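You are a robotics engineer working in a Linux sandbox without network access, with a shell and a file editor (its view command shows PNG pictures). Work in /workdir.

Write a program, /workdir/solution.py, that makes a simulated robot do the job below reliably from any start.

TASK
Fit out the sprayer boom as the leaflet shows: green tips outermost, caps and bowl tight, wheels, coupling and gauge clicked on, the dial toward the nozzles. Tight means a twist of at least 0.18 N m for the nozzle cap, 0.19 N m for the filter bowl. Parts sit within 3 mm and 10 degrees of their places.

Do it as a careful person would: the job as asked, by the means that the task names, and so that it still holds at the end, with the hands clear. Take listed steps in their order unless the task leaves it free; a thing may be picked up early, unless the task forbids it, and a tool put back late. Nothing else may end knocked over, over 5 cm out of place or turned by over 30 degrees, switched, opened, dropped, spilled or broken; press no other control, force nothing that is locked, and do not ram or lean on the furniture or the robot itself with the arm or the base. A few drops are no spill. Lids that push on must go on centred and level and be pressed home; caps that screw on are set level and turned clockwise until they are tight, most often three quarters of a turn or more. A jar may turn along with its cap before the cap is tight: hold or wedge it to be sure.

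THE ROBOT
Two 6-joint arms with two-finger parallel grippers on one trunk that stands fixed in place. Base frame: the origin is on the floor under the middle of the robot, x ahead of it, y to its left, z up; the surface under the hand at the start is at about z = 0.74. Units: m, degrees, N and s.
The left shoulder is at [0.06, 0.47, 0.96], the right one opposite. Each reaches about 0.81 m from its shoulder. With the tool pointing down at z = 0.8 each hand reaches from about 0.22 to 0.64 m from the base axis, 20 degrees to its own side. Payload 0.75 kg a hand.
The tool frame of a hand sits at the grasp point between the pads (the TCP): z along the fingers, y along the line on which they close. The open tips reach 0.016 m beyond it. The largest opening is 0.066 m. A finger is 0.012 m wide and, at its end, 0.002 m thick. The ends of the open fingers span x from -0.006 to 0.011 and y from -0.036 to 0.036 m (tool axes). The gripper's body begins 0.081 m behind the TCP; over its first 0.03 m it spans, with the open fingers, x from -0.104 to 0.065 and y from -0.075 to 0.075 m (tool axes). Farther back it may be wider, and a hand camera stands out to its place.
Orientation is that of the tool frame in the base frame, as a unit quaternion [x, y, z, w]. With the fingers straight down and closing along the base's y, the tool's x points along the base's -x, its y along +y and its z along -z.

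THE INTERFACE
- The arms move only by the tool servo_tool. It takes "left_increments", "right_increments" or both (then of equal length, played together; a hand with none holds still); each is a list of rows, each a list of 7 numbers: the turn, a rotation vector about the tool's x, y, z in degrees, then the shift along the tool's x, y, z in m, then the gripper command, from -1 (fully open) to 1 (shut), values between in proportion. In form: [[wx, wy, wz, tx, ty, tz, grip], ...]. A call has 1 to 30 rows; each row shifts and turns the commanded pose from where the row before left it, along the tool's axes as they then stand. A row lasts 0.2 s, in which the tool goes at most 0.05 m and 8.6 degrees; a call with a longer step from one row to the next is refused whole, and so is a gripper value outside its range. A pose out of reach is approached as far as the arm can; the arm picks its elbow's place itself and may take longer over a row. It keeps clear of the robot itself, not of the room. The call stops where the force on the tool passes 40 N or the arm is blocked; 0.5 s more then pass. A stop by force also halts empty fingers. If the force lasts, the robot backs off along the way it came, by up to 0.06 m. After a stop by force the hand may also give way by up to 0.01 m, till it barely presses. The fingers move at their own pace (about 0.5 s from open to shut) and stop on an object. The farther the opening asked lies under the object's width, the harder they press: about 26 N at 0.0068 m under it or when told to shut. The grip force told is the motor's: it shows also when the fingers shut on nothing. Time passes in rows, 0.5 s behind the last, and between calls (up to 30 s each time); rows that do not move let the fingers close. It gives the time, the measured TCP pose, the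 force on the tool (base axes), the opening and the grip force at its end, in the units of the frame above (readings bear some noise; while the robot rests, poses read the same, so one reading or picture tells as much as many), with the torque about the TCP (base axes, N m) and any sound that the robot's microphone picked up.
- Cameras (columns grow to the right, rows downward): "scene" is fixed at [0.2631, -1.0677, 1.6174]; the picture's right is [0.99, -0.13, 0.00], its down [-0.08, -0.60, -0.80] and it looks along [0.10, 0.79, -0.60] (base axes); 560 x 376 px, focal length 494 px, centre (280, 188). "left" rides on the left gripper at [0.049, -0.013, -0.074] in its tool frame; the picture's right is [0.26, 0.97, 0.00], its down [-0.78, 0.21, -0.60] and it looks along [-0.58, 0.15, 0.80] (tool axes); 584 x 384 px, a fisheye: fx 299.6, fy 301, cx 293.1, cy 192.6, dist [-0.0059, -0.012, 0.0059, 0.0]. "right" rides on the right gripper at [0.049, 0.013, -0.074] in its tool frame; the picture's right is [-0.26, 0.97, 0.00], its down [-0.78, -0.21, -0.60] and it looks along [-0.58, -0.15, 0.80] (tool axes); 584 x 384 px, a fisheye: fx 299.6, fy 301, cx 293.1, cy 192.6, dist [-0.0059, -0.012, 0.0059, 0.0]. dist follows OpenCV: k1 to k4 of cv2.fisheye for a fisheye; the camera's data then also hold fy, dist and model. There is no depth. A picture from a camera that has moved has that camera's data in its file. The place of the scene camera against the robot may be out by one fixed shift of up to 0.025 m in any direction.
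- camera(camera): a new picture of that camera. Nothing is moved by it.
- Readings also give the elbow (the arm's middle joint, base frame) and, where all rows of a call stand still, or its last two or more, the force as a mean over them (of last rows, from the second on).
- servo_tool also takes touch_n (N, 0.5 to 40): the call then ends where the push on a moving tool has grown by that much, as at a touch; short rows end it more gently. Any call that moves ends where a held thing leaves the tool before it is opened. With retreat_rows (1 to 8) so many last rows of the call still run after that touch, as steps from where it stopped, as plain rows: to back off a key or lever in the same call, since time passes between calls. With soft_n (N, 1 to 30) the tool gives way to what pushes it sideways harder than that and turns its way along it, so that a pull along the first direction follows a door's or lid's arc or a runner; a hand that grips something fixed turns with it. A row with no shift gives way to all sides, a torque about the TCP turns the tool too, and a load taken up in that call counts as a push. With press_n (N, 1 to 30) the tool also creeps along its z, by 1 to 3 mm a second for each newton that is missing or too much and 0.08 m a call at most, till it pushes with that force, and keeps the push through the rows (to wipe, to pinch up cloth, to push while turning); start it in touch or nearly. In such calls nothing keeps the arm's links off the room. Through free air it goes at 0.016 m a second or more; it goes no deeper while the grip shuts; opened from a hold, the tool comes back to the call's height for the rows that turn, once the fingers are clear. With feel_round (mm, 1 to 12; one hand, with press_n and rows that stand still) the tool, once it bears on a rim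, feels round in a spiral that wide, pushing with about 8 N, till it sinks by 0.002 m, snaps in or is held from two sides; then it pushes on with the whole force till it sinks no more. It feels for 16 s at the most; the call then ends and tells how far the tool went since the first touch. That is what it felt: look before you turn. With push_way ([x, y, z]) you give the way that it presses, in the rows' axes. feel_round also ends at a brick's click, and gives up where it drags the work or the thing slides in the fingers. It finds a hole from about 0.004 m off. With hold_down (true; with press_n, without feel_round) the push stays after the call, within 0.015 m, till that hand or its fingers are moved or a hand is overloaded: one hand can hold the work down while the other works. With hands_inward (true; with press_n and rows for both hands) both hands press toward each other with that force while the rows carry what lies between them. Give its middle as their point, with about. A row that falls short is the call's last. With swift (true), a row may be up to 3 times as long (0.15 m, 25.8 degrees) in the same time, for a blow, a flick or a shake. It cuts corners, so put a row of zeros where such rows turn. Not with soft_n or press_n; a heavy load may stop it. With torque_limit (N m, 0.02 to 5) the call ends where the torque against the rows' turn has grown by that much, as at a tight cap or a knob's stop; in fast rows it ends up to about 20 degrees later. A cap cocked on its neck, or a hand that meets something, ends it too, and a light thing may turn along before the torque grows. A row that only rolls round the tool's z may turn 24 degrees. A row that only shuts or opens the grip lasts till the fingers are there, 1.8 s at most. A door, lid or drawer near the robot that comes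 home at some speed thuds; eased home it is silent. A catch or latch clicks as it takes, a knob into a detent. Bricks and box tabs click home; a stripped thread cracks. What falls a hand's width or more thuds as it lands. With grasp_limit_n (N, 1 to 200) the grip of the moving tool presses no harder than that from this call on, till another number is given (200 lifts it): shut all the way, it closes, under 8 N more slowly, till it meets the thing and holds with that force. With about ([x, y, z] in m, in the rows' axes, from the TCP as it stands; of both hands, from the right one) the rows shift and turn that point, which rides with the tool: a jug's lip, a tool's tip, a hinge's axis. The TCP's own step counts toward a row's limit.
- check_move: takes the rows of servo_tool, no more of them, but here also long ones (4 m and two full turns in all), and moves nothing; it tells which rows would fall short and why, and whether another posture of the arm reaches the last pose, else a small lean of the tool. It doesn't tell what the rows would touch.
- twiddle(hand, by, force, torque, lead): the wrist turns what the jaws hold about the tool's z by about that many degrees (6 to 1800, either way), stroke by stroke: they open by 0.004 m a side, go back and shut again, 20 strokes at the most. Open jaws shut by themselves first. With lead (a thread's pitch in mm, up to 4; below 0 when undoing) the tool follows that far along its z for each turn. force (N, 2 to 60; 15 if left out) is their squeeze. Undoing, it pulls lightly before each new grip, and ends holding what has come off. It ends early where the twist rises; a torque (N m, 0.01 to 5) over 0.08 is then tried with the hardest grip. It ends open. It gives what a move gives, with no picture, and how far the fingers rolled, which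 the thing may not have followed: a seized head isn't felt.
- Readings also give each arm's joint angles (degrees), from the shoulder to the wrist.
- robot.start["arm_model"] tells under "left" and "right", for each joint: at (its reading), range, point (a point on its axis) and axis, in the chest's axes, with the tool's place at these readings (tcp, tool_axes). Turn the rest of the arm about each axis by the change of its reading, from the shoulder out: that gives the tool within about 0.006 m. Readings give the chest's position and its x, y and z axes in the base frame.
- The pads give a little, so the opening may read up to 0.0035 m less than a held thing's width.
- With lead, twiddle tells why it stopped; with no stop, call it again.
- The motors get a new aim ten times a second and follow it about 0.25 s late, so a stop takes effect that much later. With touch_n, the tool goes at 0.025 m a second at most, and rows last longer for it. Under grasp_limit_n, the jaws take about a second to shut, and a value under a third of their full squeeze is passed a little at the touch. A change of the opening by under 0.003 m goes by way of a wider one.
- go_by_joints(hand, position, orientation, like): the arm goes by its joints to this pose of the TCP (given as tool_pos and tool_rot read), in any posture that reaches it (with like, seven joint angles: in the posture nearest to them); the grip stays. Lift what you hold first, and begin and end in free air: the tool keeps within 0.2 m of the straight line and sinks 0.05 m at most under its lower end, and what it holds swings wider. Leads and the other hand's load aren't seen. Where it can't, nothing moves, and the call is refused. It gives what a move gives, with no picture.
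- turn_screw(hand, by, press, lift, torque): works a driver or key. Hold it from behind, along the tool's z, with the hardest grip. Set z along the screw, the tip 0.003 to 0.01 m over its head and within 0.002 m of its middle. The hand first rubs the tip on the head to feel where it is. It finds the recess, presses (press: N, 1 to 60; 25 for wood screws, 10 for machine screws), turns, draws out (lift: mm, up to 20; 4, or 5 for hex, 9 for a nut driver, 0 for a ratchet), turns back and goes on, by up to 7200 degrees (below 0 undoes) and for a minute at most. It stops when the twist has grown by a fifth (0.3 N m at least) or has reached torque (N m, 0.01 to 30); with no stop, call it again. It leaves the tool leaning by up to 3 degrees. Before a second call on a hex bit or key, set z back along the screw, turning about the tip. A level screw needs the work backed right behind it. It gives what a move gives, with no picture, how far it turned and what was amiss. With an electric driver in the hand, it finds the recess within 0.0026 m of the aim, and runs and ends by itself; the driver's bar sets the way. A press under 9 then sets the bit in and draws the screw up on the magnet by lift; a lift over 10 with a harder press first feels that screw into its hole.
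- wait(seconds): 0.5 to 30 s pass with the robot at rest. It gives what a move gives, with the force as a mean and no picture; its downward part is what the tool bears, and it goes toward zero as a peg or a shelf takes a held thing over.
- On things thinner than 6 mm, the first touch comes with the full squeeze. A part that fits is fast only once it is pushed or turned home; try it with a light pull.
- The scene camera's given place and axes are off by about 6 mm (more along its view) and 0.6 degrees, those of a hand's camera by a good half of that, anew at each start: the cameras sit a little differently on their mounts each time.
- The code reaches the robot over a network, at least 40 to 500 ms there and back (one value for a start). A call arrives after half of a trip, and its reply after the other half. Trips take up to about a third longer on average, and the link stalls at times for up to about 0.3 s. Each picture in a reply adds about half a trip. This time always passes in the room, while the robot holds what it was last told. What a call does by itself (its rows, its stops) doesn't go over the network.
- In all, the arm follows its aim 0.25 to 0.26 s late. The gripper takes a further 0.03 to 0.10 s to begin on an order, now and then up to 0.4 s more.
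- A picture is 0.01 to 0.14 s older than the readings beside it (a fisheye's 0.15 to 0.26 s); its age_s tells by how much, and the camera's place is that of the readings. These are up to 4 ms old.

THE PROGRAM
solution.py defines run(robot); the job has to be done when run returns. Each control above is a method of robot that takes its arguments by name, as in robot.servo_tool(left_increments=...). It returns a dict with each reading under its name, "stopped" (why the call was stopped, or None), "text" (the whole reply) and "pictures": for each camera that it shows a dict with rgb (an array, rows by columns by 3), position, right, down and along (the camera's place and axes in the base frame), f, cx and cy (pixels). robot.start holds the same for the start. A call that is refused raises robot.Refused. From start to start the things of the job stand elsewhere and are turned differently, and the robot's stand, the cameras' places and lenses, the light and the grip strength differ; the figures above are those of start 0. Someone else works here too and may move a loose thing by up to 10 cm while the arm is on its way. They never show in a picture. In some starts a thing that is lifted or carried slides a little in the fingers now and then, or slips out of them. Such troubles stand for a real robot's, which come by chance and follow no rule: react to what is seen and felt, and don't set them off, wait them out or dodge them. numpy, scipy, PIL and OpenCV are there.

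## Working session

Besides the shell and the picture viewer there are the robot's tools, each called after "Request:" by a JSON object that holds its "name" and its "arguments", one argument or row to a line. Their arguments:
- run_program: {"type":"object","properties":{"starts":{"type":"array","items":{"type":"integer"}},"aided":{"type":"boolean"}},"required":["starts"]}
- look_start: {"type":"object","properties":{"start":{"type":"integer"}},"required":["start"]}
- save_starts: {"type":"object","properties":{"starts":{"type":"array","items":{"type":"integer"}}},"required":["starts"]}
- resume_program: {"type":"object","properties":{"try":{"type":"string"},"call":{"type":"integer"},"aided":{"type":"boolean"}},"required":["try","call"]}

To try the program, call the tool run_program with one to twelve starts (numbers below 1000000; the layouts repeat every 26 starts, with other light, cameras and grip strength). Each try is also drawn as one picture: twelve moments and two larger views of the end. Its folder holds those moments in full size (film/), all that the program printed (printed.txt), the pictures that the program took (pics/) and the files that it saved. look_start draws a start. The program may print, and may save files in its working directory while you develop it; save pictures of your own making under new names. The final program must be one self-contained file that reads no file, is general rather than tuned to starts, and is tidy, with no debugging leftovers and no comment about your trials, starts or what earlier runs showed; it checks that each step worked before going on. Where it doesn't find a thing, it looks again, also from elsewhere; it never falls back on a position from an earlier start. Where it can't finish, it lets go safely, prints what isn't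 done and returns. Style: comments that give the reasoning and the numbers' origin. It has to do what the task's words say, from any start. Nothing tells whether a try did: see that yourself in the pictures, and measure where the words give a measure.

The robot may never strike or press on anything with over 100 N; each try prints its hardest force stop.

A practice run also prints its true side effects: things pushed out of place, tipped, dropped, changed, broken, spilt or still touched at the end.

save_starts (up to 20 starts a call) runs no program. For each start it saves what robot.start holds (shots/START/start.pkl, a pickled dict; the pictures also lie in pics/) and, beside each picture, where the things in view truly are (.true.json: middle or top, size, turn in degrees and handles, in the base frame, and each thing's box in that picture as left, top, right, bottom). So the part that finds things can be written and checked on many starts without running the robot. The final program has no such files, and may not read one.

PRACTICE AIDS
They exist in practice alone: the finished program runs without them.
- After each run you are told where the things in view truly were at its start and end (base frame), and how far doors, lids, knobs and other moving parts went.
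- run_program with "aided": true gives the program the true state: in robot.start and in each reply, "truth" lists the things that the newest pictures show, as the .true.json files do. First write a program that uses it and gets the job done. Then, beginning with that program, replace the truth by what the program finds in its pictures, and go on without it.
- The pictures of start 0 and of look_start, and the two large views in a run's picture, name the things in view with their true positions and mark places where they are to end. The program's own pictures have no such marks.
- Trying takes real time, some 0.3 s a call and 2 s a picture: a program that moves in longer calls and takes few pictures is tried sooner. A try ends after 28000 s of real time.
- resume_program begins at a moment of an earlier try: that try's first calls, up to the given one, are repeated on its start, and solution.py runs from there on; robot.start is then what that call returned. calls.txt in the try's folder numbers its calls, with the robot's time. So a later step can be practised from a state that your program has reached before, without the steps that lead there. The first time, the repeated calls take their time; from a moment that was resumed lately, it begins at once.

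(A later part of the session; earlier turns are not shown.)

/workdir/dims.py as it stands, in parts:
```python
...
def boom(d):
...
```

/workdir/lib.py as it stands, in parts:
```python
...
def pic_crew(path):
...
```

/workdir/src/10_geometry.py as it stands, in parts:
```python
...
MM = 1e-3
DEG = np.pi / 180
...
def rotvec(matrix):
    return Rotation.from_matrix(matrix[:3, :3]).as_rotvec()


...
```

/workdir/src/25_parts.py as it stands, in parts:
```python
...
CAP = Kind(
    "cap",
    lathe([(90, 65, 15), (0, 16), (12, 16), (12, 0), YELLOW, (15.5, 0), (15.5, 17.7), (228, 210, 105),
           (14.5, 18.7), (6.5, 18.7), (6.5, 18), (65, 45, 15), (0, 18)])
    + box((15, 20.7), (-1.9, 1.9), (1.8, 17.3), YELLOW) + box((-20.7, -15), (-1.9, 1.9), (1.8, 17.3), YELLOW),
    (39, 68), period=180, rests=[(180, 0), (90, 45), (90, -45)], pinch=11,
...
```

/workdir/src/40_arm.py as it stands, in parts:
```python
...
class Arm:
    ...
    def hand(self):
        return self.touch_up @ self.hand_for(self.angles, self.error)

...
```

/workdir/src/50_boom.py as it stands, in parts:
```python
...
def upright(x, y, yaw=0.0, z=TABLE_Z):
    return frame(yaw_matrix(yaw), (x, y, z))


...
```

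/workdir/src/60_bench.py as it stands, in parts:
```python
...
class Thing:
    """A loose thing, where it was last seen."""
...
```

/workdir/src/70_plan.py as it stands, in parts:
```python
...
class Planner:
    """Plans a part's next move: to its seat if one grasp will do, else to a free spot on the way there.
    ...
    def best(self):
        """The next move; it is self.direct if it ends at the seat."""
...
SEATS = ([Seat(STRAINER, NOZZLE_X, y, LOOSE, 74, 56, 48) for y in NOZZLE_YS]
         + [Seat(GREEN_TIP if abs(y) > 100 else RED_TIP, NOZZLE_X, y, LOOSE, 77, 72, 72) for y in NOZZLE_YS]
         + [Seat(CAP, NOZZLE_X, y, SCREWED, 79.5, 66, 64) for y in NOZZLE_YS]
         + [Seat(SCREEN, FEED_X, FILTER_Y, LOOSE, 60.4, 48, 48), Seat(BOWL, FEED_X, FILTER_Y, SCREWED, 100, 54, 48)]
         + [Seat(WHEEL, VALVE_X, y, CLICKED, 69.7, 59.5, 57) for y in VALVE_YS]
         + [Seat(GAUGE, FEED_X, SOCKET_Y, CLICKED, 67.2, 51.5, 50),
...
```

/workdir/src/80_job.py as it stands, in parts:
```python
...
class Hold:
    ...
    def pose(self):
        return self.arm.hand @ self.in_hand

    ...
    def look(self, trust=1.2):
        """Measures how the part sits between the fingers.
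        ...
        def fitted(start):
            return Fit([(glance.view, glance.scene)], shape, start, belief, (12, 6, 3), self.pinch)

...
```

Request:
{"name": "run_program", "arguments": {
  "starts": [109852,764170,37698,843757,445960,450990,742495,336700,924280,677207,674398,542684],
  "aided": false
}}

```text
start 109852: the program ran to its end; ended at 1656 s after 813 calls; force stops 0; side effects: none; picture: runs/030_start109852/film.png
truly, at the start (base frame, m): nozzle strainer middle [0.314, 0.146, 0.754], turned -139.0 degrees; green spray tip middle [0.402, 0.034, 0.761], turned -51.0 degrees; nozzle strainer middle [0.414, 0.536, 0.754], turned -22.0 degrees; red spray tip middle [0.281, 0.421, 0.751], turned 166.0 degrees; nozzle strainer middle [0.729, 0.316, 0.754], turned -96.0 degrees; red spray tip middle [0.369, 0.47, 0.751], turned 87.0 degrees; nozzle strainer middle [0.657, 0.142, 0.754], turned -173.0 degrees; green spray tip middle [0.366, 0.276, 0.751], turned 64.0 degrees; filter screen middle [0.314, -0.033, 0.766], turned -17.0 degrees; nozzle cap middle [0.38, 0.337, 0.749], turned -142.0 degrees; nozzle cap middle [0.312, 0.059, 0.749], turned 60.0 degrees; nozzle cap middle [0.478, 0.488, 0.749], turned 27.0 degrees; nozzle cap middle [0.308, 0.292, 0.749], turned -8.0 degrees; filter bowl middle [0.354, -0.265, 0.77], turned 26.0 degrees; valve wheel middle [0.657, -0.068, 0.75], turned 2.0 degrees; valve wheel middle [0.479, -0.218, 0.75], turned -119.0 degrees
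truly, at the end (base frame, m): green spray tip middle [0.435, -0.13, 0.823], turned -68.0 degrees; red spray tip middle [0.435, -0.029, 0.823], turned 3.0 degrees; red spray tip middle [0.436, 0.07, 0.823], turned -100.0 degrees; green spray tip middle [0.435, 0.17, 0.823], turned 56.0 degrees; nozzle cap middle [0.435, -0.03, 0.813], turned -85.0 degrees; nozzle cap middle [0.435, 0.07, 0.813], turned 140.0 degrees; nozzle cap middle [0.435, 0.17, 0.813], turned 143.0 degrees; nozzle cap middle [0.435, -0.13, 0.813], turned -97.0 degrees; filter bowl middle [0.519, 0.062, 0.819], turned -35.0 degrees; valve wheel middle [0.478, -0.08, 0.809], turned 84.0 degrees; pressure gauge middle [0.519, -0.012, 0.829], turned -90.0 degrees; hose coupling middle [0.52, 0.185, 0.815], turned -75.0 degrees; tip block middle [0.45, 0.345, 0.747], turned -90.0 degrees; strainer block middle [0.535, 0.345, 0.748], turned -90.0 degrees; gauge block middle [0.535, -0.34, 0.75], turned -90.0 degrees
The boom is fitted out.

start 764170: the program ran to its end; ended at 2376 s after 973 calls; force stops 4, the hardest at 50 N; side effects: none; picture: runs/030_start764170/film.png
truly, at the start (base frame, m): nozzle strainer middle [0.354, 0.093, 0.754], turned 105.0 degrees; green spray tip middle [0.388, 0.145, 0.751], turned -81.0 degrees; nozzle strainer middle [0.59, 0.162, 0.754], turned -17.0 degrees; red spray tip middle [0.469, -0.005, 0.761], turned 134.0 degrees; nozzle strainer middle [0.598, 0.208, 0.754], turned 113.0 degrees; red spray tip middle [0.549, 0.049, 0.761], turned -23.0 degrees; nozzle strainer middle [0.62, -0.03, 0.754], turned 106.0 degrees; green spray tip middle [0.63, 0.092, 0.751], turned 64.0 degrees; filter screen middle [0.294, -0.316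, 0.766], turned 106.0 degrees; nozzle cap middle [0.282, 0.057, 0.749], turned 6.0 degrees; nozzle cap middle [0.423, 0.389, 0.749], turned -153.0 degrees; nozzle cap middle [0.369, 0.311, 0.749], turned 150.0 degrees; nozzle cap middle [0.303, 0.126, 0.749], turned -69.0 degrees; filter bowl middle [0.315, -0.171, 0.77], turned -155.0 degrees; valve wheel middle [0.483, -0.346, 0.75], turned 129.0 degrees; valve wheel middle [0.378, -0.371, 0.75], turned 13.0 degrees
truly, at the end (base frame, m): green spray tip middle [0.434, 0.07, 0.823], turned 120.0 degrees; red spray tip middle [0.434, -0.03, 0.823], turned 93.0 degrees; red spray tip middle [0.435, -0.13, 0.823], turned 131.0 degrees; green spray tip middle [0.435, -0.229, 0.823], turned 11.0 degrees; nozzle cap middle [0.435, -0.03, 0.813], turned -143.0 degrees; nozzle cap middle [0.435, 0.07, 0.813], turned -76.0 degrees; nozzle cap middle [0.435, -0.23, 0.813], turned -75.0 degrees; nozzle cap middle [0.435, -0.13, 0.813], turned 115.0 degrees; filter bowl middle [0.519, -0.038, 0.819], turned -85.0 degrees; valve wheel middle [0.478, 0.02, 0.809], turned -157.0 degrees; valve wheel middle [0.478, -0.18, 0.809], turned 119.0 degrees; pressure gauge middle [0.519, -0.112, 0.829], turned -90.0 degrees; hose coupling middle [0.519, 0.085, 0.815], turned 58.0 degrees; gauge block middle [0.535, -0.44, 0.75], turned -90.0 degrees; tip block middle [0.45, 0.245, 0.747], turned -90.0 degrees
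Setback: the valve wheel is not where it was thought to be.
Setback: the left arm was stopped on its way.
Setback: the right hand has met something.
The boom is fitted out.

start 37698: the program ran to its end; ended at 1676 s after 849 calls; force stops 0; side effects: none; picture: runs/030_start37698/film.png
truly, at the start (base frame, m): nozzle strainer middle [0.622, 0.332, 0.754], turned -24.0 degrees; green spray tip middle [0.345, 0.232, 0.751], turned 21.0 degrees; nozzle strainer middle [0.336, 0.389, 0.754], turned 0.0 degrees; red spray tip middle [0.357, 0.508, 0.751], turned 107.0 degrees; nozzle strainer middle [0.402, 0.471, 0.754], turned 109.0 degrees; red spray tip middle [0.279, 0.044, 0.751], turned 12.0 degrees; nozzle strainer middle [0.382, 0.4, 0.754], turned -39.0 degrees; green spray tip middle [0.631, 0.105, 0.751], turned -8.0 degrees; filter screen middle [0.609, -0.117, 0.766], turned -128.0 degrees; nozzle cap middle [0.637, 0.251, 0.749], turned -117.0 degrees; nozzle cap middle [0.507, 0.499, 0.749], turned 121.0 degrees; nozzle cap middle [0.369, 0.176, 0.749], turned -98.0 degrees; nozzle cap middle [0.322, -0.134, 0.749], turned 141.0 degrees; filter bowl middle [0.334, -0.05, 0.77], turned 154.0 degrees; valve wheel middle [0.294, 0.112, 0.75], turned -52.0 degrees; valve wheel middle [0.305, -0.312, 0.75], turned 74.0 degrees
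truly, at the end (base frame, m): green spray tip middle [0.435, 0.17, 0.823], turned -1.0 degrees; red spray tip middle [0.435, -0.03, 0.823], turned 129.0 degrees; red spray tip middle [0.434, 0.07, 0.823], turned 96.0 degrees; nozzle cap middle [0.435, 0.07, 0.813], turned -28.0 degrees; nozzle cap middle [0.435, 0.17, 0.813], turned -68.0 degrees; nozzle cap middle [0.435, -0.13, 0.813], turned 77.0 degrees; nozzle cap middle [0.435, -0.03, 0.813], turned -88.0 degrees; filter bowl middle [0.519, 0.062, 0.819], turned 127.0 degrees; valve wheel middle [0.478, 0.12, 0.809], turned -60.0 degrees; valve wheel middle [0.478, -0.08, 0.809], turned 144.0 degrees; pressure gauge middle [0.519, -0.012, 0.829], turned -89.0 degrees; hose coupling middle [0.519, 0.185, 0.815], turned -18.0 degrees; tip block middle [0.45, 0.345, 0.747], turned -90.0 degrees; strainer block middle [0.535, 0.345, 0.748], turned -90.0 degrees; gauge block middle [0.535, -0.34, 0.75], turned -90.0 degrees
The boom is fitted out.

start 843757: the program ran to its end; ended at 1948 s after 910 calls; force stops 0; side effects: none; picture: runs/030_start843757/film.png
truly, at the start (base frame, m): nozzle strainer middle [0.342, 0.354, 0.754], turned -33.0 degrees; green spray tip middle [0.282, 0.046, 0.751], turned 2.0 degrees; nozzle strainer middle [0.519, 0.465, 0.754], turned -172.0 degrees; red spray tip middle [0.317, 0.418, 0.751], turned -75.0 degrees; nozzle strainer middle [0.61, 0.186, 0.754], turned 44.0 degrees; red spray tip middle [0.632, 0.389, 0.751], turned 151.0 degrees; nozzle strainer middle [0.621, 0.018, 0.754], turned -168.0 degrees; green spray tip middle [0.498, 0.326, 0.748], turned 63.0 degrees; filter screen middle [0.375, -0.412, 0.766], turned -46.0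 degrees; nozzle cap middle [0.331, 0.213, 0.749], turned -156.0 degrees; nozzle cap middle [0.357, 0.134, 0.749], turned 136.0 degrees; nozzle cap middle [0.607, 0.322, 0.749], turned -155.0 degrees; nozzle cap middle [0.327, 0.283, 0.749], turned -92.0 degrees; filter bowl middle [0.397, -0.267, 0.77], turned 176.0 degrees; valve wheel middle [0.311, -0.155, 0.75], turned -51.0 degrees; valve wheel middle [0.46, -0.28, 0.75], turned -60.0 degrees
truly, at the end (base frame, m): green spray tip middle [0.435, -0.13, 0.823], turned -168.0 degrees; nozzle cap middle [0.435, -0.13, 0.813], turned 76.0 degrees; nozzle cap middle [0.435, -0.03, 0.813], turned -101.0 degrees; nozzle cap middle [0.435, 0.17, 0.813], turned -125.0 degrees; nozzle cap middle [0.435, 0.07, 0.813], turned -29.0 degrees; filter bowl middle [0.519, 0.062, 0.819], turned 53.0 degrees; valve wheel middle [0.478, 0.12, 0.809], turned -108.0 degrees; valve wheel middle [0.478, -0.08, 0.809], turned 47.0 degrees; hose coupling middle [0.519, 0.185, 0.815], turned -27.0 degrees; tip block middle [0.45, 0.345, 0.747], turned -90.0 degrees; strainer block middle [0.535, 0.345, 0.748], turned -90.0 degrees; gauge block middle [0.535, -0.34, 0.75], turned -90.0 degrees
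Setback: the red tip is not where it was thought to be.
The boom is fitted out.

start 445960: the program ran to its end; ended at 1892 s after 904 calls; force stops 0; side effects: none; picture: runs/030_start445960/film.png
truly, at the start (base frame, m): nozzle strainer middle [0.692, 0.309, 0.754], turned -150.0 degrees; green spray tip middle [0.62, 0.155, 0.751], turned 157.0 degrees; nozzle strainer middle [0.489, 0.223, 0.754], turned 0.0 degrees; red spray tip middle [0.481, 0.489, 0.751], turned -100.0 degrees; nozzle strainer middle [0.299, 0.099, 0.754], turned -72.0 degrees; red spray tip middle [0.632, 0.252, 0.751], turned 177.0 degrees; nozzle strainer middle [0.36, 0.25, 0.754], turned -130.0 degrees; green spray tip middle [0.311, 0.355, 0.751], turned 107.0 degrees; filter screen middle [0.518, -0.424, 0.766], turned 114.0 degrees; nozzle cap middle [0.652, 0.481, 0.749], turned 90.0 degrees; nozzle cap middle [0.309, 0.166, 0.749], turned -163.0 degrees; nozzle cap middle [0.612, 0.096, 0.749], turned -32.0 degrees; nozzle cap middle [0.338, 0.034, 0.749], turned -68.0 degrees; filter bowl middle [0.475, -0.252, 0.77], turned 144.0 degrees; valve wheel middle [0.286, -0.19, 0.75], turned 70.0 degrees; valve wheel middle [0.637, -0.32, 0.75], turned -175.0 degrees
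truly, at the end (base frame, m): green spray tip middle [0.435, -0.13, 0.823], turned 157.0 degrees; red spray tip middle [0.434, -0.03, 0.823], turned 167.0 degrees; nozzle cap middle [0.435, -0.03, 0.813], turned -86.0 degrees; nozzle cap middle [0.435, 0.07, 0.813], turned -180.0 degrees; nozzle cap middle [0.435, -0.13, 0.813], turned 77.0 degrees; nozzle cap middle [0.435, 0.17, 0.813], turned 111.0 degrees; filter bowl middle [0.519, 0.062, 0.819], turned -56.0 degrees; valve wheel middle [0.478, 0.12, 0.809], turned 180.0 degrees; valve wheel middle [0.478, -0.08, 0.809], turned 167.0 degrees; pressure gauge middle [0.519, -0.012, 0.829], turned -90.0 degrees; hose coupling middle [0.519, 0.185, 0.815], turned -12.0 degrees; tip block middle [0.45, 0.345, 0.747], turned -90.0 degrees; strainer block middle [0.535, 0.345, 0.748], turned -90.0 degrees; gauge block middle [0.535, -0.34, 0.75], turned -90.0 degrees
Setback: the left arm was stopped on its way.
Setback: the strainer is not where it was thought to be.
Setback: the coupling is not where it was thought to be.
The boom is fitted out.

start 450990: the program ran to its end; ended at 1935 s after 896 calls; force stops 0; side effects: none; picture: runs/030_start450990/film.png
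truly, at the start (base frame, m): nozzle strainer middle [0.643, 0.403, 0.754], turned 177.0 degrees; green spray tip middle [0.405, 0.476, 0.751], turned 90.0 degrees; nozzle strainer middle [0.324, 0.358, 0.754], turned 52.0 degrees; red spray tip middle [0.32, 0.219, 0.751], turned 89.0 degrees; nozzle strainer middle [0.62, 0.156, 0.754], turned 110.0 degrees; red spray tip middle [0.393, 0.239, 0.751], turned -129.0 degrees; nozzle strainer middle [0.31, -0.013, 0.754], turned 159.0 degrees; green spray tip middle [0.615, 0.007, 0.751], turned 122.0 degrees; filter screen middle [0.375, -0.229, 0.766], turned 20.0 degrees; nozzle cap middle [0.38, 0.299, 0.749], turned 120.0 degrees; nozzle cap middle [0.365, 0.095, 0.749], turned -145.0 degrees; nozzle cap middle [0.618, 0.312, 0.749], turned 161.0 degrees; nozzle cap middle [0.317, 0.301, 0.749], turned 61.0 degrees; filter bowl middle [0.612, -0.175, 0.77], turned -152.0 degrees; valve wheel middle [0.355, -0.159, 0.75], turned -107.0 degrees; valve wheel middle [0.599, -0.414, 0.75], turned -83.0 degrees
truly, at the end (base frame, m): red spray tip middle [0.435, -0.029, 0.823], turned -84.0 degrees; green spray tip middle [0.435, -0.13, 0.823], turned 149.0 degrees; nozzle cap middle [0.435, 0.17, 0.813], turned -50.0 degrees; nozzle cap middle [0.435, 0.07, 0.813], turned -79.0 degrees; nozzle cap middle [0.435, -0.03, 0.813], turned -41.0 degrees; nozzle cap middle [0.435, -0.13, 0.813], turned -88.0 degrees; filter bowl middle [0.519, 0.062, 0.819], turned 162.0 degrees; valve wheel middle [0.478, 0.12, 0.809], turned -1.0 degrees; valve wheel middle [0.478, -0.08, 0.809], turned 36.0 degrees; pressure gauge middle [0.519, -0.012, 0.829], turned -90.0 degrees; hose coupling middle [0.519, 0.185, 0.815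], turned -17.0 degrees; tip block middle [0.45, 0.345, 0.747], turned -90.0 degrees; strainer block middle [0.535, 0.345, 0.748], turned -90.0 degrees; gauge block middle [0.535, -0.34, 0.75], turned -90.0 degrees
Setback: the pictures disagree on how the green tip rests.
The boom is fitted out.

start 742495: the program ran to its end; ended at 1662 s after 843 calls; force stops 0; side effects: none; picture: runs/030_start742495/film.png
truly, at the start (base frame, m): nozzle strainer middle [0.654, 0.452, 0.754], turned 138.0 degrees; green spray tip middle [0.289, 0.503, 0.751], turned -103.0 degrees; nozzle strainer middle [0.373, 0.431, 0.754], turned 145.0 degrees; red spray tip middle [0.372, 0.491, 0.751], turned 0.0 degrees; nozzle strainer middle [0.498, 0.273, 0.754], turned -31.0 degrees; red spray tip middle [0.473, -0.007, 0.761], turned 75.0 degrees; nozzle strainer middle [0.629, 0.142, 0.754], turned -152.0 degrees; green spray tip middle [0.386, 0.325, 0.751], turned -63.0 degrees; filter screen middle [0.334, -0.039, 0.766], turned -34.0 degrees; nozzle cap middle [0.332, 0.326, 0.749], turned 103.0 degrees; nozzle cap middle [0.331, 0.088, 0.749], turned 168.0 degrees; nozzle cap middle [0.313, 0.225, 0.749], turned 13.0 degrees; nozzle cap middle [0.619, 0.243, 0.749], turned 179.0 degrees; filter bowl middle [0.627, -0.218, 0.77], turned -106.0 degrees; valve wheel middle [0.448, -0.196, 0.75], turned 169.0 degrees; valve wheel middle [0.294, -0.152, 0.75], turned 55.0 degrees
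truly, at the end (base frame, m): green spray tip middle [0.435, -0.079, 0.823], turned -69.0 degrees; nozzle cap middle [0.435, 0.02, 0.813], turned -39.0 degrees; nozzle cap middle [0.435, 0.12, 0.813], turned -28.0 degrees; nozzle cap middle [0.435, 0.22, 0.813], turned 129.0 degrees; nozzle cap middle [0.435, -0.08, 0.813], turned 104.0 degrees; filter bowl middle [0.519, 0.112, 0.819], turned -142.0 degrees; valve wheel middle [0.478, -0.03, 0.809], turned 131.0 degrees; valve wheel middle [0.478, 0.17, 0.809], turned 24.0 degrees; pressure gauge middle [0.519, 0.038, 0.829], turned -90.0 degrees; hose coupling middle [0.519, 0.235, 0.815], turned -14.0 degrees; tip block middle [0.45, 0.395, 0.747], turned -90.0 degrees; strainer block middle [0.535, 0.395, 0.748], turned -90.0 degrees
The boom is fitted out.

start 336700: the program ran to its end; ended at 1715 s after 873 calls; force stops 0; side effects: none; picture: runs/030_start336700/film.png
truly, at the start (base frame, m): nozzle strainer middle [0.371, 0.285, 0.754], turned -33.0 degrees; green spray tip middle [0.279, 0.227, 0.751], turned 127.0 degrees; nozzle strainer middle [0.287, 0.437, 0.754], turned -31.0 degrees; red spray tip middle [0.604, 0.317, 0.751], turned -126.0 degrees; nozzle strainer middle [0.377, 0.543, 0.754], turned -88.0 degrees; red spray tip middle [0.475, 0.162, 0.761], turned 149.0 degrees; nozzle strainer middle [0.335, 0.153, 0.754], turned 78.0 degrees; green spray tip middle [0.548, 0.52, 0.751], turned 162.0 degrees; filter screen middle [0.338, -0.248, 0.766], turned 43.0 degrees; nozzle cap middle [0.351, 0.348, 0.749], turned 94.0 degrees; nozzle cap middle [0.594, 0.387, 0.749], turned 84.0 degrees; nozzle cap middle [0.289, -0.008, 0.749], turned -55.0 degrees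; nozzle cap middle [0.584, 0.208, 0.749], turned 159.0 degrees; filter bowl middle [0.363, 0.035, 0.77], turned -50.0 degrees; valve wheel middle [0.56, -0.237, 0.75], turned -8.0 degrees; valve wheel middle [0.392, -0.446, 0.75], turned -69.0 degrees
truly, at the end (base frame, m): green spray tip middle [0.435, 0.17, 0.823], turned 114.0 degrees; red spray tip middle [0.435, 0.07, 0.823], turned -65.0 degrees; green spray tip middle [0.435, -0.13, 0.823], turned -83.0 degrees; nozzle cap middle [0.435, -0.13, 0.813], turned -68.0 degrees; nozzle cap middle [0.435, 0.17, 0.813], turned 139.0 degrees; nozzle cap middle [0.435, 0.07, 0.813], turned 126.0 degrees; nozzle cap middle [0.435, -0.03, 0.813], turned -17.0 degrees; filter bowl middle [0.519, 0.062, 0.819], turned -133.0 degrees; valve wheel middle [0.478, -0.08, 0.809], turned -96.0 degrees; pressure gauge middle [0.519, -0.012, 0.829], turned -90.0 degrees; hose coupling middle [0.519, 0.185, 0.815], turned -159.0 degrees; tip block middle [0.45, 0.345, 0.747], turned -90.0 degrees; gauge block middle [0.535, -0.34, 0.75], turned -90.0 degrees; strainer block middle [0.535, 0.345, 0.748], turned -90.0 degrees
The boom is fitted out.

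start 924280: the program ran to its end; ended at 1862 s after 866 calls; force stops 0; side effects: none; picture: runs/030_start924280/film.png
truly, at the start (base frame, m): nozzle strainer middle [0.36, 0.236, 0.754], turned -30.0 degrees; green spray tip middle [0.337, 0.294, 0.751], turned -137.0 degrees; red spray tip middle [0.289, 0.35, 0.751], turned 56.0 degrees; nozzle strainer middle [0.3, -0.023, 0.754], turned -68.0 degrees; red spray tip middle [0.308, 0.188, 0.751], turned -117.0 degrees; nozzle strainer middle [0.577, -0.161, 0.754], turned -5.0 degrees; green spray tip middle [0.468, 0.128, 0.751], turned 178.0 degrees; filter screen middle [0.355, -0.319, 0.766], turned 143.0 degrees; nozzle cap middle [0.364, 0.178, 0.749], turned 128.0 degrees; nozzle cap middle [0.295, 0.069, 0.749], turned 118.0 degrees; nozzle cap middle [0.689, 0.213, 0.749], turned 100.0 degrees; nozzle cap middle [0.611, -0.044, 0.749], turned 132.0 degrees; filter bowl middle [0.33, -0.122, 0.77], turned 17.0 degrees; valve wheel middle [0.356, 0.085, 0.75], turned -103.0 degrees; valve wheel middle [0.437, -0.432, 0.75], turned -144.0 degrees; pressure gauge middle [0.414, -0.368, 0.778], turned 2.0 degrees
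truly, at the end (base frame, m): nozzle strainer middle [0.435, -0.229, 0.803], turned 31.0 degrees; green spray tip middle [0.434, 0.07, 0.823], turned 168.0 degrees; red spray tip middle [0.435, -0.129, 0.823], turned 4.0 degrees; red spray tip middle [0.435, -0.03, 0.823], turned 178.0 degrees; green spray tip middle [0.434, -0.229, 0.823], turned 173.0 degrees; nozzle cap middle [0.435, -0.03, 0.813], turned -16.0 degrees; nozzle cap middle [0.435, 0.07, 0.813], turned -42.0 degrees; nozzle cap middle [0.435, -0.13, 0.813], turned -77.0 degrees; nozzle cap middle [0.639, 0.007, 0.749], turned -54.0 degrees; filter bowl middle [0.519, -0.038, 0.819], turned -60.0 degrees; valve wheel middle [0.478, 0.02, 0.809], turned -130.0 degrees; valve wheel middle [0.478, -0.18, 0.809], turned 144.0 degrees; pressure gauge middle [0.519, -0.112, 0.829], turned -90.0 degrees; hose coupling middle [0.519, 0.085, 0.815], turned -50.0 degrees; gauge block middle [0.535, -0.44, 0.75], turned -90.0 degrees; tip block middle [0.45, 0.245, 0.747], turned -90.0 degrees
Setback: the cap is not in the hand as it should be.
Setback: the cap is not where it was thought to be.
Setback: no hand gets at the cap.
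Setback: no hand gets at the cap.
Setback: no hand gets at the cap.
Setback: no hand gets at the cap.
Setback: no hand gets at the cap.
Not done: cap at -150 mm along the boom.

start 677207: the program ran to its end; ended at 1970 s after 880 calls; force stops 0; side effects: none; picture: runs/030_start677207/film.png
truly, at the start (base frame, m): nozzle strainer middle [0.735, 0.28, 0.754], turned 133.0 degrees; green spray tip middle [0.613, 0.258, 0.751], turned 53.0 degrees; nozzle strainer middle [0.392, 0.253, 0.754], turned 3.0 degrees; red spray tip middle [0.399, -0.051, 0.761], turned 111.0 degrees; nozzle strainer middle [0.319, 0.015, 0.754], turned 1.0 degrees; red spray tip middle [0.264, 0.018, 0.751], turned -69.0 degrees; nozzle strainer middle [0.417, 0.441, 0.754], turned -72.0 degrees; green spray tip middle [0.473, 0.054, 0.761], turned -108.0 degrees; filter screen middle [0.314, -0.2, 0.766], turned -179.0 degrees; nozzle cap middle [0.373, 0.199, 0.749], turned 104.0 degrees; nozzle cap middle [0.301, 0.144, 0.749], turned -119.0 degrees; nozzle cap middle [0.334, -0.117, 0.749], turned -151.0 degrees; nozzle cap middle [0.332, 0.284, 0.749], turned 37.0 degrees; filter bowl middle [0.353, -0.33, 0.77], turned 113.0 degrees; valve wheel middle [0.391, -0.417, 0.75], turned 142.0 degrees; valve wheel middle [0.441, -0.508, 0.75], turned -55.0 degrees
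truly, at the end (base frame, m): green spray tip middle [0.436, -0.23, 0.823], turned -10.0 degrees; red spray tip middle [0.435, -0.03, 0.823], turned 129.0 degrees; red spray tip middle [0.435, -0.13, 0.823], turned -70.0 degrees; nozzle cap middle [0.435, -0.23, 0.813], turned -102.0 degrees; nozzle cap middle [0.435, 0.07, 0.813], turned 85.0 degrees; nozzle cap middle [0.435, -0.03, 0.813], turned 10.0 degrees; nozzle cap middle [0.435, -0.13, 0.813], turned -39.0 degrees; filter bowl middle [0.519, -0.038, 0.819], turned -164.0 degrees; valve wheel middle [0.478, -0.18, 0.809], turned 120.0 degrees; valve wheel middle [0.478, 0.02, 0.809], turned 36.0 degrees; pressure gauge middle [0.519, -0.112, 0.829], turned -90.0 degrees; hose coupling middle [0.519, 0.085, 0.815], turned -69.0 degrees; gauge block middle [0.535, -0.44, 0.75], turned -90.0 degrees; tip block middle [0.45, 0.245, 0.747], turned -90.0 degrees
Setback: the strainer is not where it was thought to be.
The boom is fitted out.

start 674398: the program ran to its end; ended at 1929 s after 863 calls; force stops 0; side effects: none; picture: runs/030_start674398/film.png
truly, at the start (base frame, m): nozzle strainer middle [0.646, 0.219, 0.754], turned -39.0 degrees; green spray tip middle [0.359, -0.048, 0.751], turned -48.0 degrees; nozzle strainer middle [0.366, 0.278, 0.754], turned -58.0 degrees; red spray tip middle [0.6, 0.332, 0.751], turned -68.0 degrees; nozzle strainer middle [0.287, 0.025, 0.754], turned -14.0 degrees; red spray tip middle [0.403, -0.038, 0.761], turned -139.0 degrees; nozzle strainer middle [0.722, 0.182, 0.754], turned 99.0 degrees; green spray tip middle [0.289, 0.29, 0.751], turned -3.0 degrees; filter screen middle [0.546, -0.33, 0.766], turned -163.0 degrees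; nozzle cap middle [0.314, 0.411, 0.749], turned 84.0 degrees; nozzle cap middle [0.6, -0.051, 0.749], turned 13.0 degrees; nozzle cap middle [0.319, 0.202, 0.749], turned 167.0 degrees; nozzle cap middle [0.398, 0.378, 0.749], turned 96.0 degrees; filter bowl middle [0.337, -0.269, 0.77], turned -113.0 degrees; valve wheel middle [0.601, -0.221, 0.75], turned 81.0 degrees; valve wheel middle [0.302, -0.048, 0.75], turned -97.0 degrees
truly, at the end (base frame, m): green spray tip middle [0.436, -0.23, 0.823], turned -56.0 degrees; red spray tip middle [0.435, -0.13, 0.823], turned -96.0 degrees; red spray tip middle [0.435, -0.03, 0.823], turned -137.0 degrees; green spray tip middle [0.435, 0.07, 0.823], turned 133.0 degrees; nozzle cap middle [0.435, -0.23, 0.813], turned -74.0 degrees; nozzle cap middle [0.435, -0.13, 0.813], turned -113.0 degrees; nozzle cap middle [0.435, -0.03, 0.813], turned -83.0 degrees; nozzle cap middle [0.435, 0.07, 0.813], turned 138.0 degrees; filter bowl middle [0.519, -0.038, 0.819], turned -52.0 degrees; valve wheel middle [0.478, -0.18, 0.809], turned 60.0 degrees; valve wheel middle [0.478, 0.02, 0.809], turned -24.0 degrees; pressure gauge middle [0.519, -0.112, 0.829], turned -90.0 degrees; hose coupling middle [0.519, 0.085, 0.815], turned -31.0 degrees; gauge block middle [0.535, -0.44, 0.75], turned -90.0 degrees; tip block middle [0.45, 0.245, 0.747], turned -90.0 degrees
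The boom is fitted out.

start 542684: the program ran to its end; ended at 2247 s after 993 calls; force stops 0; side effects: none; picture: runs/030_start542684/film.png
truly, at the start (base frame, m): nozzle strainer middle [0.401, 0.369, 0.754], turned 145.0 degrees; green spray tip middle [0.584, 0.018, 0.748], turned -91.0 degrees; nozzle strainer middle [0.637, 0.019, 0.754], turned 3.0 degrees; red spray tip middle [0.601, 0.185, 0.751], turned 110.0 degrees; nozzle strainer middle [0.352, 0.06, 0.754], turned -157.0 degrees; red spray tip middle [0.487, -0.008, 0.761], turned -152.0 degrees; nozzle strainer middle [0.601, 0.111, 0.754], turned -169.0 degrees; green spray tip middle [0.393, 0.304, 0.751], turned -58.0 degrees; filter screen middle [0.629, -0.243, 0.766], turned -154.0 degrees; nozzle cap middle [0.373, 0.17, 0.749], turned -167.0 degrees; nozzle cap middle [0.639, 0.39, 0.749], turned 178.0 degrees; nozzle cap middle [0.333, -0.028, 0.749], turned -172.0 degrees; nozzle cap middle [0.319, -0.128, 0.749], turned -112.0 degrees; filter bowl middle [0.58, -0.357, 0.77], turned -78.0 degrees; valve wheel middle [0.356, -0.227, 0.75], turned -39.0 degrees; valve wheel middle [0.323, -0.388, 0.75], turned 143.0 degrees
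truly, at the end (base frame, m): green spray tip middle [0.436, -0.23, 0.823], turned -47.0 degrees; red spray tip middle [0.435, -0.13, 0.823], turned 110.0 degrees; red spray tip middle [0.435, -0.03, 0.823], turned 31.0 degrees; nozzle cap middle [0.435, -0.23, 0.813], turned 105.0 degrees; nozzle cap middle [0.435, -0.03, 0.813], turned -87.0 degrees; nozzle cap middle [0.435, -0.13, 0.813], turned 117.0 degrees; filter bowl middle [0.519, -0.038, 0.819], turned -129.0 degrees; valve wheel middle [0.478, 0.02, 0.809], turned -97.0 degrees; valve wheel middle [0.478, -0.18, 0.809], turned 133.0 degrees; pressure gauge middle [0.519, -0.112, 0.829], turned -89.0 degrees; hose coupling middle [0.519, 0.085, 0.815], turned 11.0 degrees; gauge block middle [0.535, -0.44, 0.75], turned -90.0 degrees
Setback: the strainer is not where it was thought to be.
Setback: the strainer is not where it was thought to be.
The boom is fitted out.
```

```bash
cd /workdir; sed -n '1,/def rescue/p' src/70_plan.py | grep -v '#D$' | sed -n '/^def pose_cost/,$p'
```

```text
def pose_cost(arm, relief, hand, points, overtravel=0.0):
    """What speaks against working at a pose: strain there and on the way up, a tight squeeze, a strong lean."""
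    cost = arm.strain(raised(hand, -overtravel))
    if cost < np.inf:
        cost = max(cost, arm.strain(raised(hand, 40 * MM)))
    if cost == np.inf:
        return cost
    clearance = relief.clearance(apply(hand, points))
    if clearance <= 0:
        return np.inf if clearance < 0 else 20.0
    # Lamps mirror in what the camera sees from straight above, and wash its colours out.
    glare = max(0.0, 1 - angle_between(hand[:3, :3] @ arm.mount[:3, 3], UP) / (27 * DEG))
    return cost + (4 * MM / clearance) ** 2 + (angle_between(hand[:3, 2], -UP) / (38 * DEG)) ** 3 + 0.7 * glare


class Choices:
    """The cost of each grasp, by grip and pitch, on a part at a pose."""

    PITCHES = np.r_[np.arange(-48, 49, 6), np.arange(55, 160, 7), -np.arange(55, 160, 7), 180] * DEG

    def __init__(self, arm, relief, kind, pose, grips=None, overtravel=0.0, letdowns=()):
        self.arm, self.kind, self.pose, self.grips = arm, kind, pose, grips or kind.grips
        self.costs = np.full((len(self.grips), len(self.PITCHES)), np.inf)
        possible = [pinch_pose(kind, pitch) is not None for pitch in self.PITCHES]
        for i, (spin, width) in enumerate(self.grips):
            points = hand_skin(width + SPARE)
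            downward = np.cos(self.PITCHES) * pose[2, 2] - np.sin(self.PITCHES) * (pose[2, :3] @ yaw_matrix(spin)[:, 0])
            if abs(pose[2, :3] @ yaw_matrix(spin)[:, 1]) < 0.25:    # both fingers at about one height
                for j in np.flatnonzero((downward > np.cos(80 * DEG)) & possible):
                    hand = pose @ self.grasp(i, j).pose
                    self.costs[i, j] = pose_cost(arm, relief, hand, points, overtravel) + distaste(hand, letdowns)
        # A part is pinched near its top, so a camera beyond that end sees only what the fingers shade.
        self.costs[:, self.PITCHES < -50 * DEG] += 1.2

    def grasp(self, i, j):
        spin, width = self.grips[i]
        return Grasp(frame(yaw_matrix(spin)) @ pinch_pose(self.kind, self.PITCHES[j]), width, width + SPARE)

    def move_to(self, places, any_spin):
        """The best way to take the part to other choices' pose with one grasp.

        If it may end turned anyhow about its axis, the two ends need only share their pitch.
        """
        costs = self.costs + (places.costs.min(0) if any_spin else places.costs)
        i, j = np.unravel_index(costs.argmin(), costs.shape)
        hand = places.pose @ places.grasp(places.costs[:, j].argmin() if any_spin else i, j).pose
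        return Move(costs[i, j], self.arm, self.grasp(i, j), hand @ inv(self.grasp(i, j).pose))


def distaste(hand, letdowns):
    """A cost for being like grasps that have failed, so that the next try differs."""
    return sum(4 * max(0.0, 1 - norm(rotvec(hand @ inv(other))) / (50 * DEG))
               for other in letdowns if norm((hand - other)[:3, 3]) < 15 * MM)


def free_spots(bench, relief, cost, count):
    """The cheapest places apart from each other, with 35 mm of bare bench all round."""
    places = apply(bench.boom.pose, grid(np.arange(-0.165, 0.15, 0.015), np.arange(-0.54, 0.55, 0.015), [0]))
    around = grid(*[np.array([-22, 0, 22]) * MM] * 2, [6 * MM])
    chosen = []
    for place in sorted(places, key=cost):
        apart = len(chosen) < count and all(norm(place - other) > 0.07 for other in chosen + bench.bumps)
        if apart and relief.rise(place + around) < 0:
            chosen.append(place)
    return chosen


class Planner:
    """Plans a part's next move: to its seat if one grasp will do, else to a free spot on the way there.

    Setting a part down lets the other hand take over, and lets a fallen part be stood up in stages.
    """

    RELAY = 1.5     # the cost of setting a part down
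    STAGES = 4      # each stands a part up by about 40 degrees at least, and one may go to changing hands

    def __init__(self, arms, bench, thing, seat):
        self.arms, self.bench, self.thing, self.kind = arms, bench, thing, thing.kind
        self.relief, self.any_spin = Relief(bench.fixtures() + bench.loose(thing)), seat.any_spin
        grips = [(spin * DEG, self.kind.grips[0][1]) for spin in range(0, 360, 12)] if self.any_spin else None
        sunk = bench.ground(thing.centre) - apply(thing.pose, self.kind.shape.points)[:, 2].min()
        self.start = raised(thing.pose, sunk if 0 < sunk < 5 * MM else 0)
        self.picks = [Choices(arm, self.relief, self.kind, self.start, letdowns=bench.letdowns) for arm in arms]
        home = seat.pose(bench.boom.pose)
        self.places = [Choices(arm, self.relief, self.kind, home, grips, seat.overtravel) for arm in arms]
        if seat.joint == SCREWED:       # the hand needs room to turn: 24 degrees either way, better 60
            for places in self.places:
                turned = np.array([np.roll(places.costs, steps, 0) for steps in range(-5, 6)])
                places.costs = (turned[3:8].max(0) + np.minimum(turned, 12).mean(0)) / 2
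        self.direct = cheapest(a.move_to(b, self.any_spin) for a, b in zip(self.picks, self.places))

    def choices(self, pose):
        return [Choices(arm, self.relief, self.kind, pose) for arm in self.arms]

    def in_place(self):
        """The best move for a part that is on its seat already, and so keeps its spin."""
        for picks, places in zip(self.picks, self.places):
            for i, (spin, _) in enumerate(picks.grips if self.any_spin else ()):
                step = round((spin + rotvec(inv(places.pose) @ self.start)[2]) / (12 * DEG)) % len(places.grips)
                picks.costs[i] += places.costs[step]
        return cheapest(a.move_to(b, self.any_spin) for a, b in zip(self.picks, self.places))

    def stations(self, rests):
        """Both hands' choices on the part, resting in these ways between the arms or near where it is."""
        def reaches(place):
            return np.array([norm(place - arm.shoulder) for arm in self.arms])

        spots = free_spots(self.bench, self.relief, lambda place: reaches(place).max() + max(0, 0.32 - place[0]), 3)
        spots += free_spots(self.bench, self.relief,
                            lambda place: norm(place - self.thing.centre) + abs(reaches(place) - 0.5).min(), 2)
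        return [self.choices(upright(*spot[:2], yaw) @ rest)
                for spot in spots for rest in rests for yaw in self.kind.yaws(rest, 45 * DEG)]

    def relay(self, stations):
        """The first move of the best way by some of these stations, with the cost of the whole way.

        The costs are indexed by station, arm, grip and pitch. Each round of the loop allows one more stop.
        """
        leaving = np.array([[choices.costs for choices in station] for station in stations])
        arriving = leaving.min(2, keepdims=True) if self.kind.round else leaving
        onward = np.array([places.costs.min(0, keepdims=True) if self.any_spin else places.costs
                           for places in self.places])
        for _ in range(self.STAGES):
            remaining = self.RELAY + (leaving + onward).min((1, 2, 3), keepdims=True)
            onward = np.minimum(onward, (arriving + remaining).min(0))
        return cheapest(move._replace(cost=rest + move.cost) for rest, station in zip(remaining.flat, stations)
                        for a, b in zip(self.picks, station) for move in [a.move_to(b, self.kind.round)])

    def pinch(self, arm, relief, finger, way):
        """A move that pinches the part anyhow: high or low on it, shallow, off centre, askew or end to end.

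        way: the hand's lean about x and y and its heading; the pinch's height on the part, offset and depth.
        """
        turn, (height, aside, depth) = rot([*way[:2], 0]) @ facing(way[2]), way[3:]
        hand = frame(turn, apply(self.start, UP * height)) @ shift((aside, 0, depth))
        points = apply(inv(hand) @ self.start, surface(self.kind))
        surely, maybe = (points[between_fingers(points, margin), 1] for margin in (-2 * MM, 1.5 * MM))
        if len(surely) == 0 or np.ptp(maybe) > FULL_OPENING - 6 * MM:
            return NO_MOVE
        hand, opening = hand @ shift(EY * (maybe.min() + maybe.max()) / 2), np.ptp(maybe) + 5 * MM
        unsure = (np.ptp(maybe) - np.ptp(surely)) / MM + (aside / (3 * MM)) ** 2 + 2 * MM / depth
        cost = (pose_cost(arm, relief, hand, hand_skin(opening, finger)) + distaste(hand, self.bench.letdowns)
                + self.skew(turn) ** 2 + unsure)
        return Move(cost, arm, Grasp(inv(self.start) @ hand, None, opening), None)

    def skew(self, turn):
        """How far a hand is from square to the part; 1 is tolerable.

        The pads square the part up, which may tip a standing one but only swings a lying one round.
        """
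        tolerable = (7 if self.thing.standing else 22) * DEG
        return abs(wrap(angle_between(turn[:, 1], self.start[:3, 2]), 90 * DEG)) / tolerable

    def rescue(self):
```

Request:
{"name": "save_starts", "arguments": {
  "starts": [924280,764170]
}}

```text
shots/924280: start.pkl, pics/000_scene.true.json, pics/000_right.true.json, pics/000_left.true.json
shots/764170: start.pkl, pics/000_scene.true.json, pics/000_right.true.json, pics/000_left.true.json
```

View /workdir/runs/030_start924280/film.png

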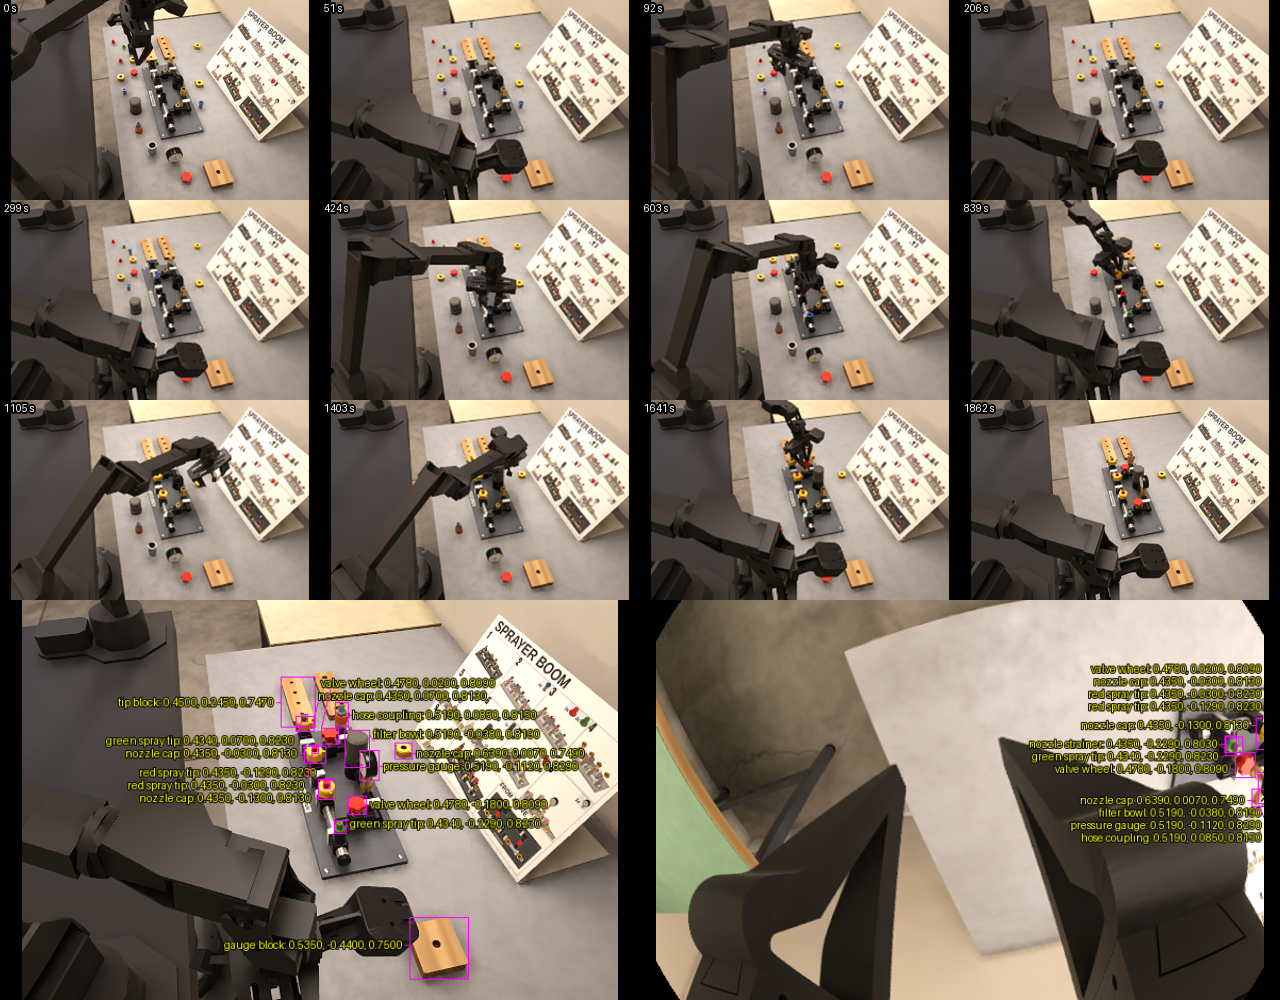

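```bash
cd /workdir && export OMP_NUM_THREADS=1 && (cat > g18.py <<'EOF'
from lib import *
rb,crew,glances,nxt=pic_crew('runs/030_start764170')
EOF
python3 g18.py &) ; cat > g17.py <<'EOF'
from lib import *
rb,crew,glances,nxt=pic_crew('runs/030_start924280'); b=crew.bench
print('boom',crew.boom.pose[:3,3]/MM,'leaflet',[(p[:3,3]/MM,rotvec(p)/DEG) for _,p in b.leaflet])
for s in SEATS[:11]: b.fitted[s]=Thing(s.kind,s.pose(crew.boom.pose))
idx=[]
for i in range(90,len(rb.fs)):
    rb.i=i; arm=crew.arms['right' in rb.fs[i]]; arm.look()
    if i<150: print(rb.last[:5],*(arm.hand[:3,3]*100).round().astype(int),end='|')
print()
off=crew.boom.pose[:3,3]-[.477,-.08,0]
t=Thing(CAP,upright(.639+off[0],.007+off[1],-54*DEG)@CAP.rests[0]); b.things=[t]
pl=Planner(crew.arms,b,t,SEATS[11]); print('direct',pl.direct.cost,[p.costs.min() for p in pl.picks],[p.costs.min() for p in pl.places],'best',pl.best().cost)
EOF
python3 g17.py; sed -n '/def approach/,/def take/p' src/80_job.py | grep -v '#D$' | tail -14
```

```text
boom [471.52 -79.03 740.  ] leaflet [(array([ 696.17, -148.81,  739.94]), array([-0.02, -0.04,  5.12]))]
469_l 69 21 78|473_l 33 0 76|475_l 33 0 76|485_r 39 -7 83|487_r 32 0 78|492_r 33 0 77|494_r 43 -13 85|502_r 43 -13 81|537_r 52 -16 86|539_r 63 -13 84|541_r 61 -4 80|544_r 63 -13 84|546_r 61 -4 80|556_r 62 -13 83|558_r 61 -4 79|563_l 55 4 83|565_l 62 10 84|567_l 55 4 84|569_l 63 9 84|571_l 55 4 84|573_l 63 9 84|576_l 55 4 84|578_l 63 9 84|580_l 55 4 84|582_l 63 9 84|585_r 42 -38 84|587_r 36 -32 81|592_r 35 -32 80|595_r 52 -4 84|604_r 50 -12 88|606_r 41 -15 86|608_r 33 -12 82|615_r 33 -12 81|617_r 52 -4 89|794_r 59 -10 88|797_l 29 3 83|799_l 36 8 79|804_l 35 9 78|807_l 48 2 83|820_l 46 11 85|823_r 48 -51 84|825_r 44 -43 78|830_r 43 -43 77|832_r 48 -18 82|846_r 41 -24 86|848_r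 46 -44 84|850_r 41 -37 84|857_r 41 -37 81|860_r 52 -11 86|873_r 45 -17 90|875_r 24 -25 84|877_r 32 -22 81|882_r 32 -22 77|884_r 32 -1 76|893_l 25 6 83|895_l 32 0 81|903_l 32 0 77|905_l 52 8 83|923_l 50 17 87|
direct inf [np.float64(inf), np.float64(inf)] [np.float64(inf), np.float64(0.388327721661055)] best inf
            centre = thing.centre
            self.inspect(move.arm, thing, before)
            hand = thing.pose @ move.grasp.pose
            apart, bent = norm(level((hand - before)[:3, 3])), norm(rotvec(hand @ inv(before)))
            cost = pose_cost(move.arm, self.relief(thing), raised(hand, max(0, (before - hand)[2, 3])), points)
            if move.end is not None and apart < 10 * MM and bent < 15 * DEG and cost < min(planned + 4, 10):
                return move, move is planner.direct
            # In a tight spot the pictures' own scatter changes the verdict, so a plan stands if they differ no more.
            if norm(thing.centre - centre) < (2 if again else 0.7) * MM and bent < 8 * DEG:
                grasp = move.grasp._replace(pose=inv(thing.pose) @ shift(level(thing.centre - centre) / 2) @ before)
                return move._replace(grasp=grasp), move is planner.direct
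        raise Trouble(f"the pictures disagree on how the {thing.kind.name} rests")

    def take(self, arm, thing, grasp):
```

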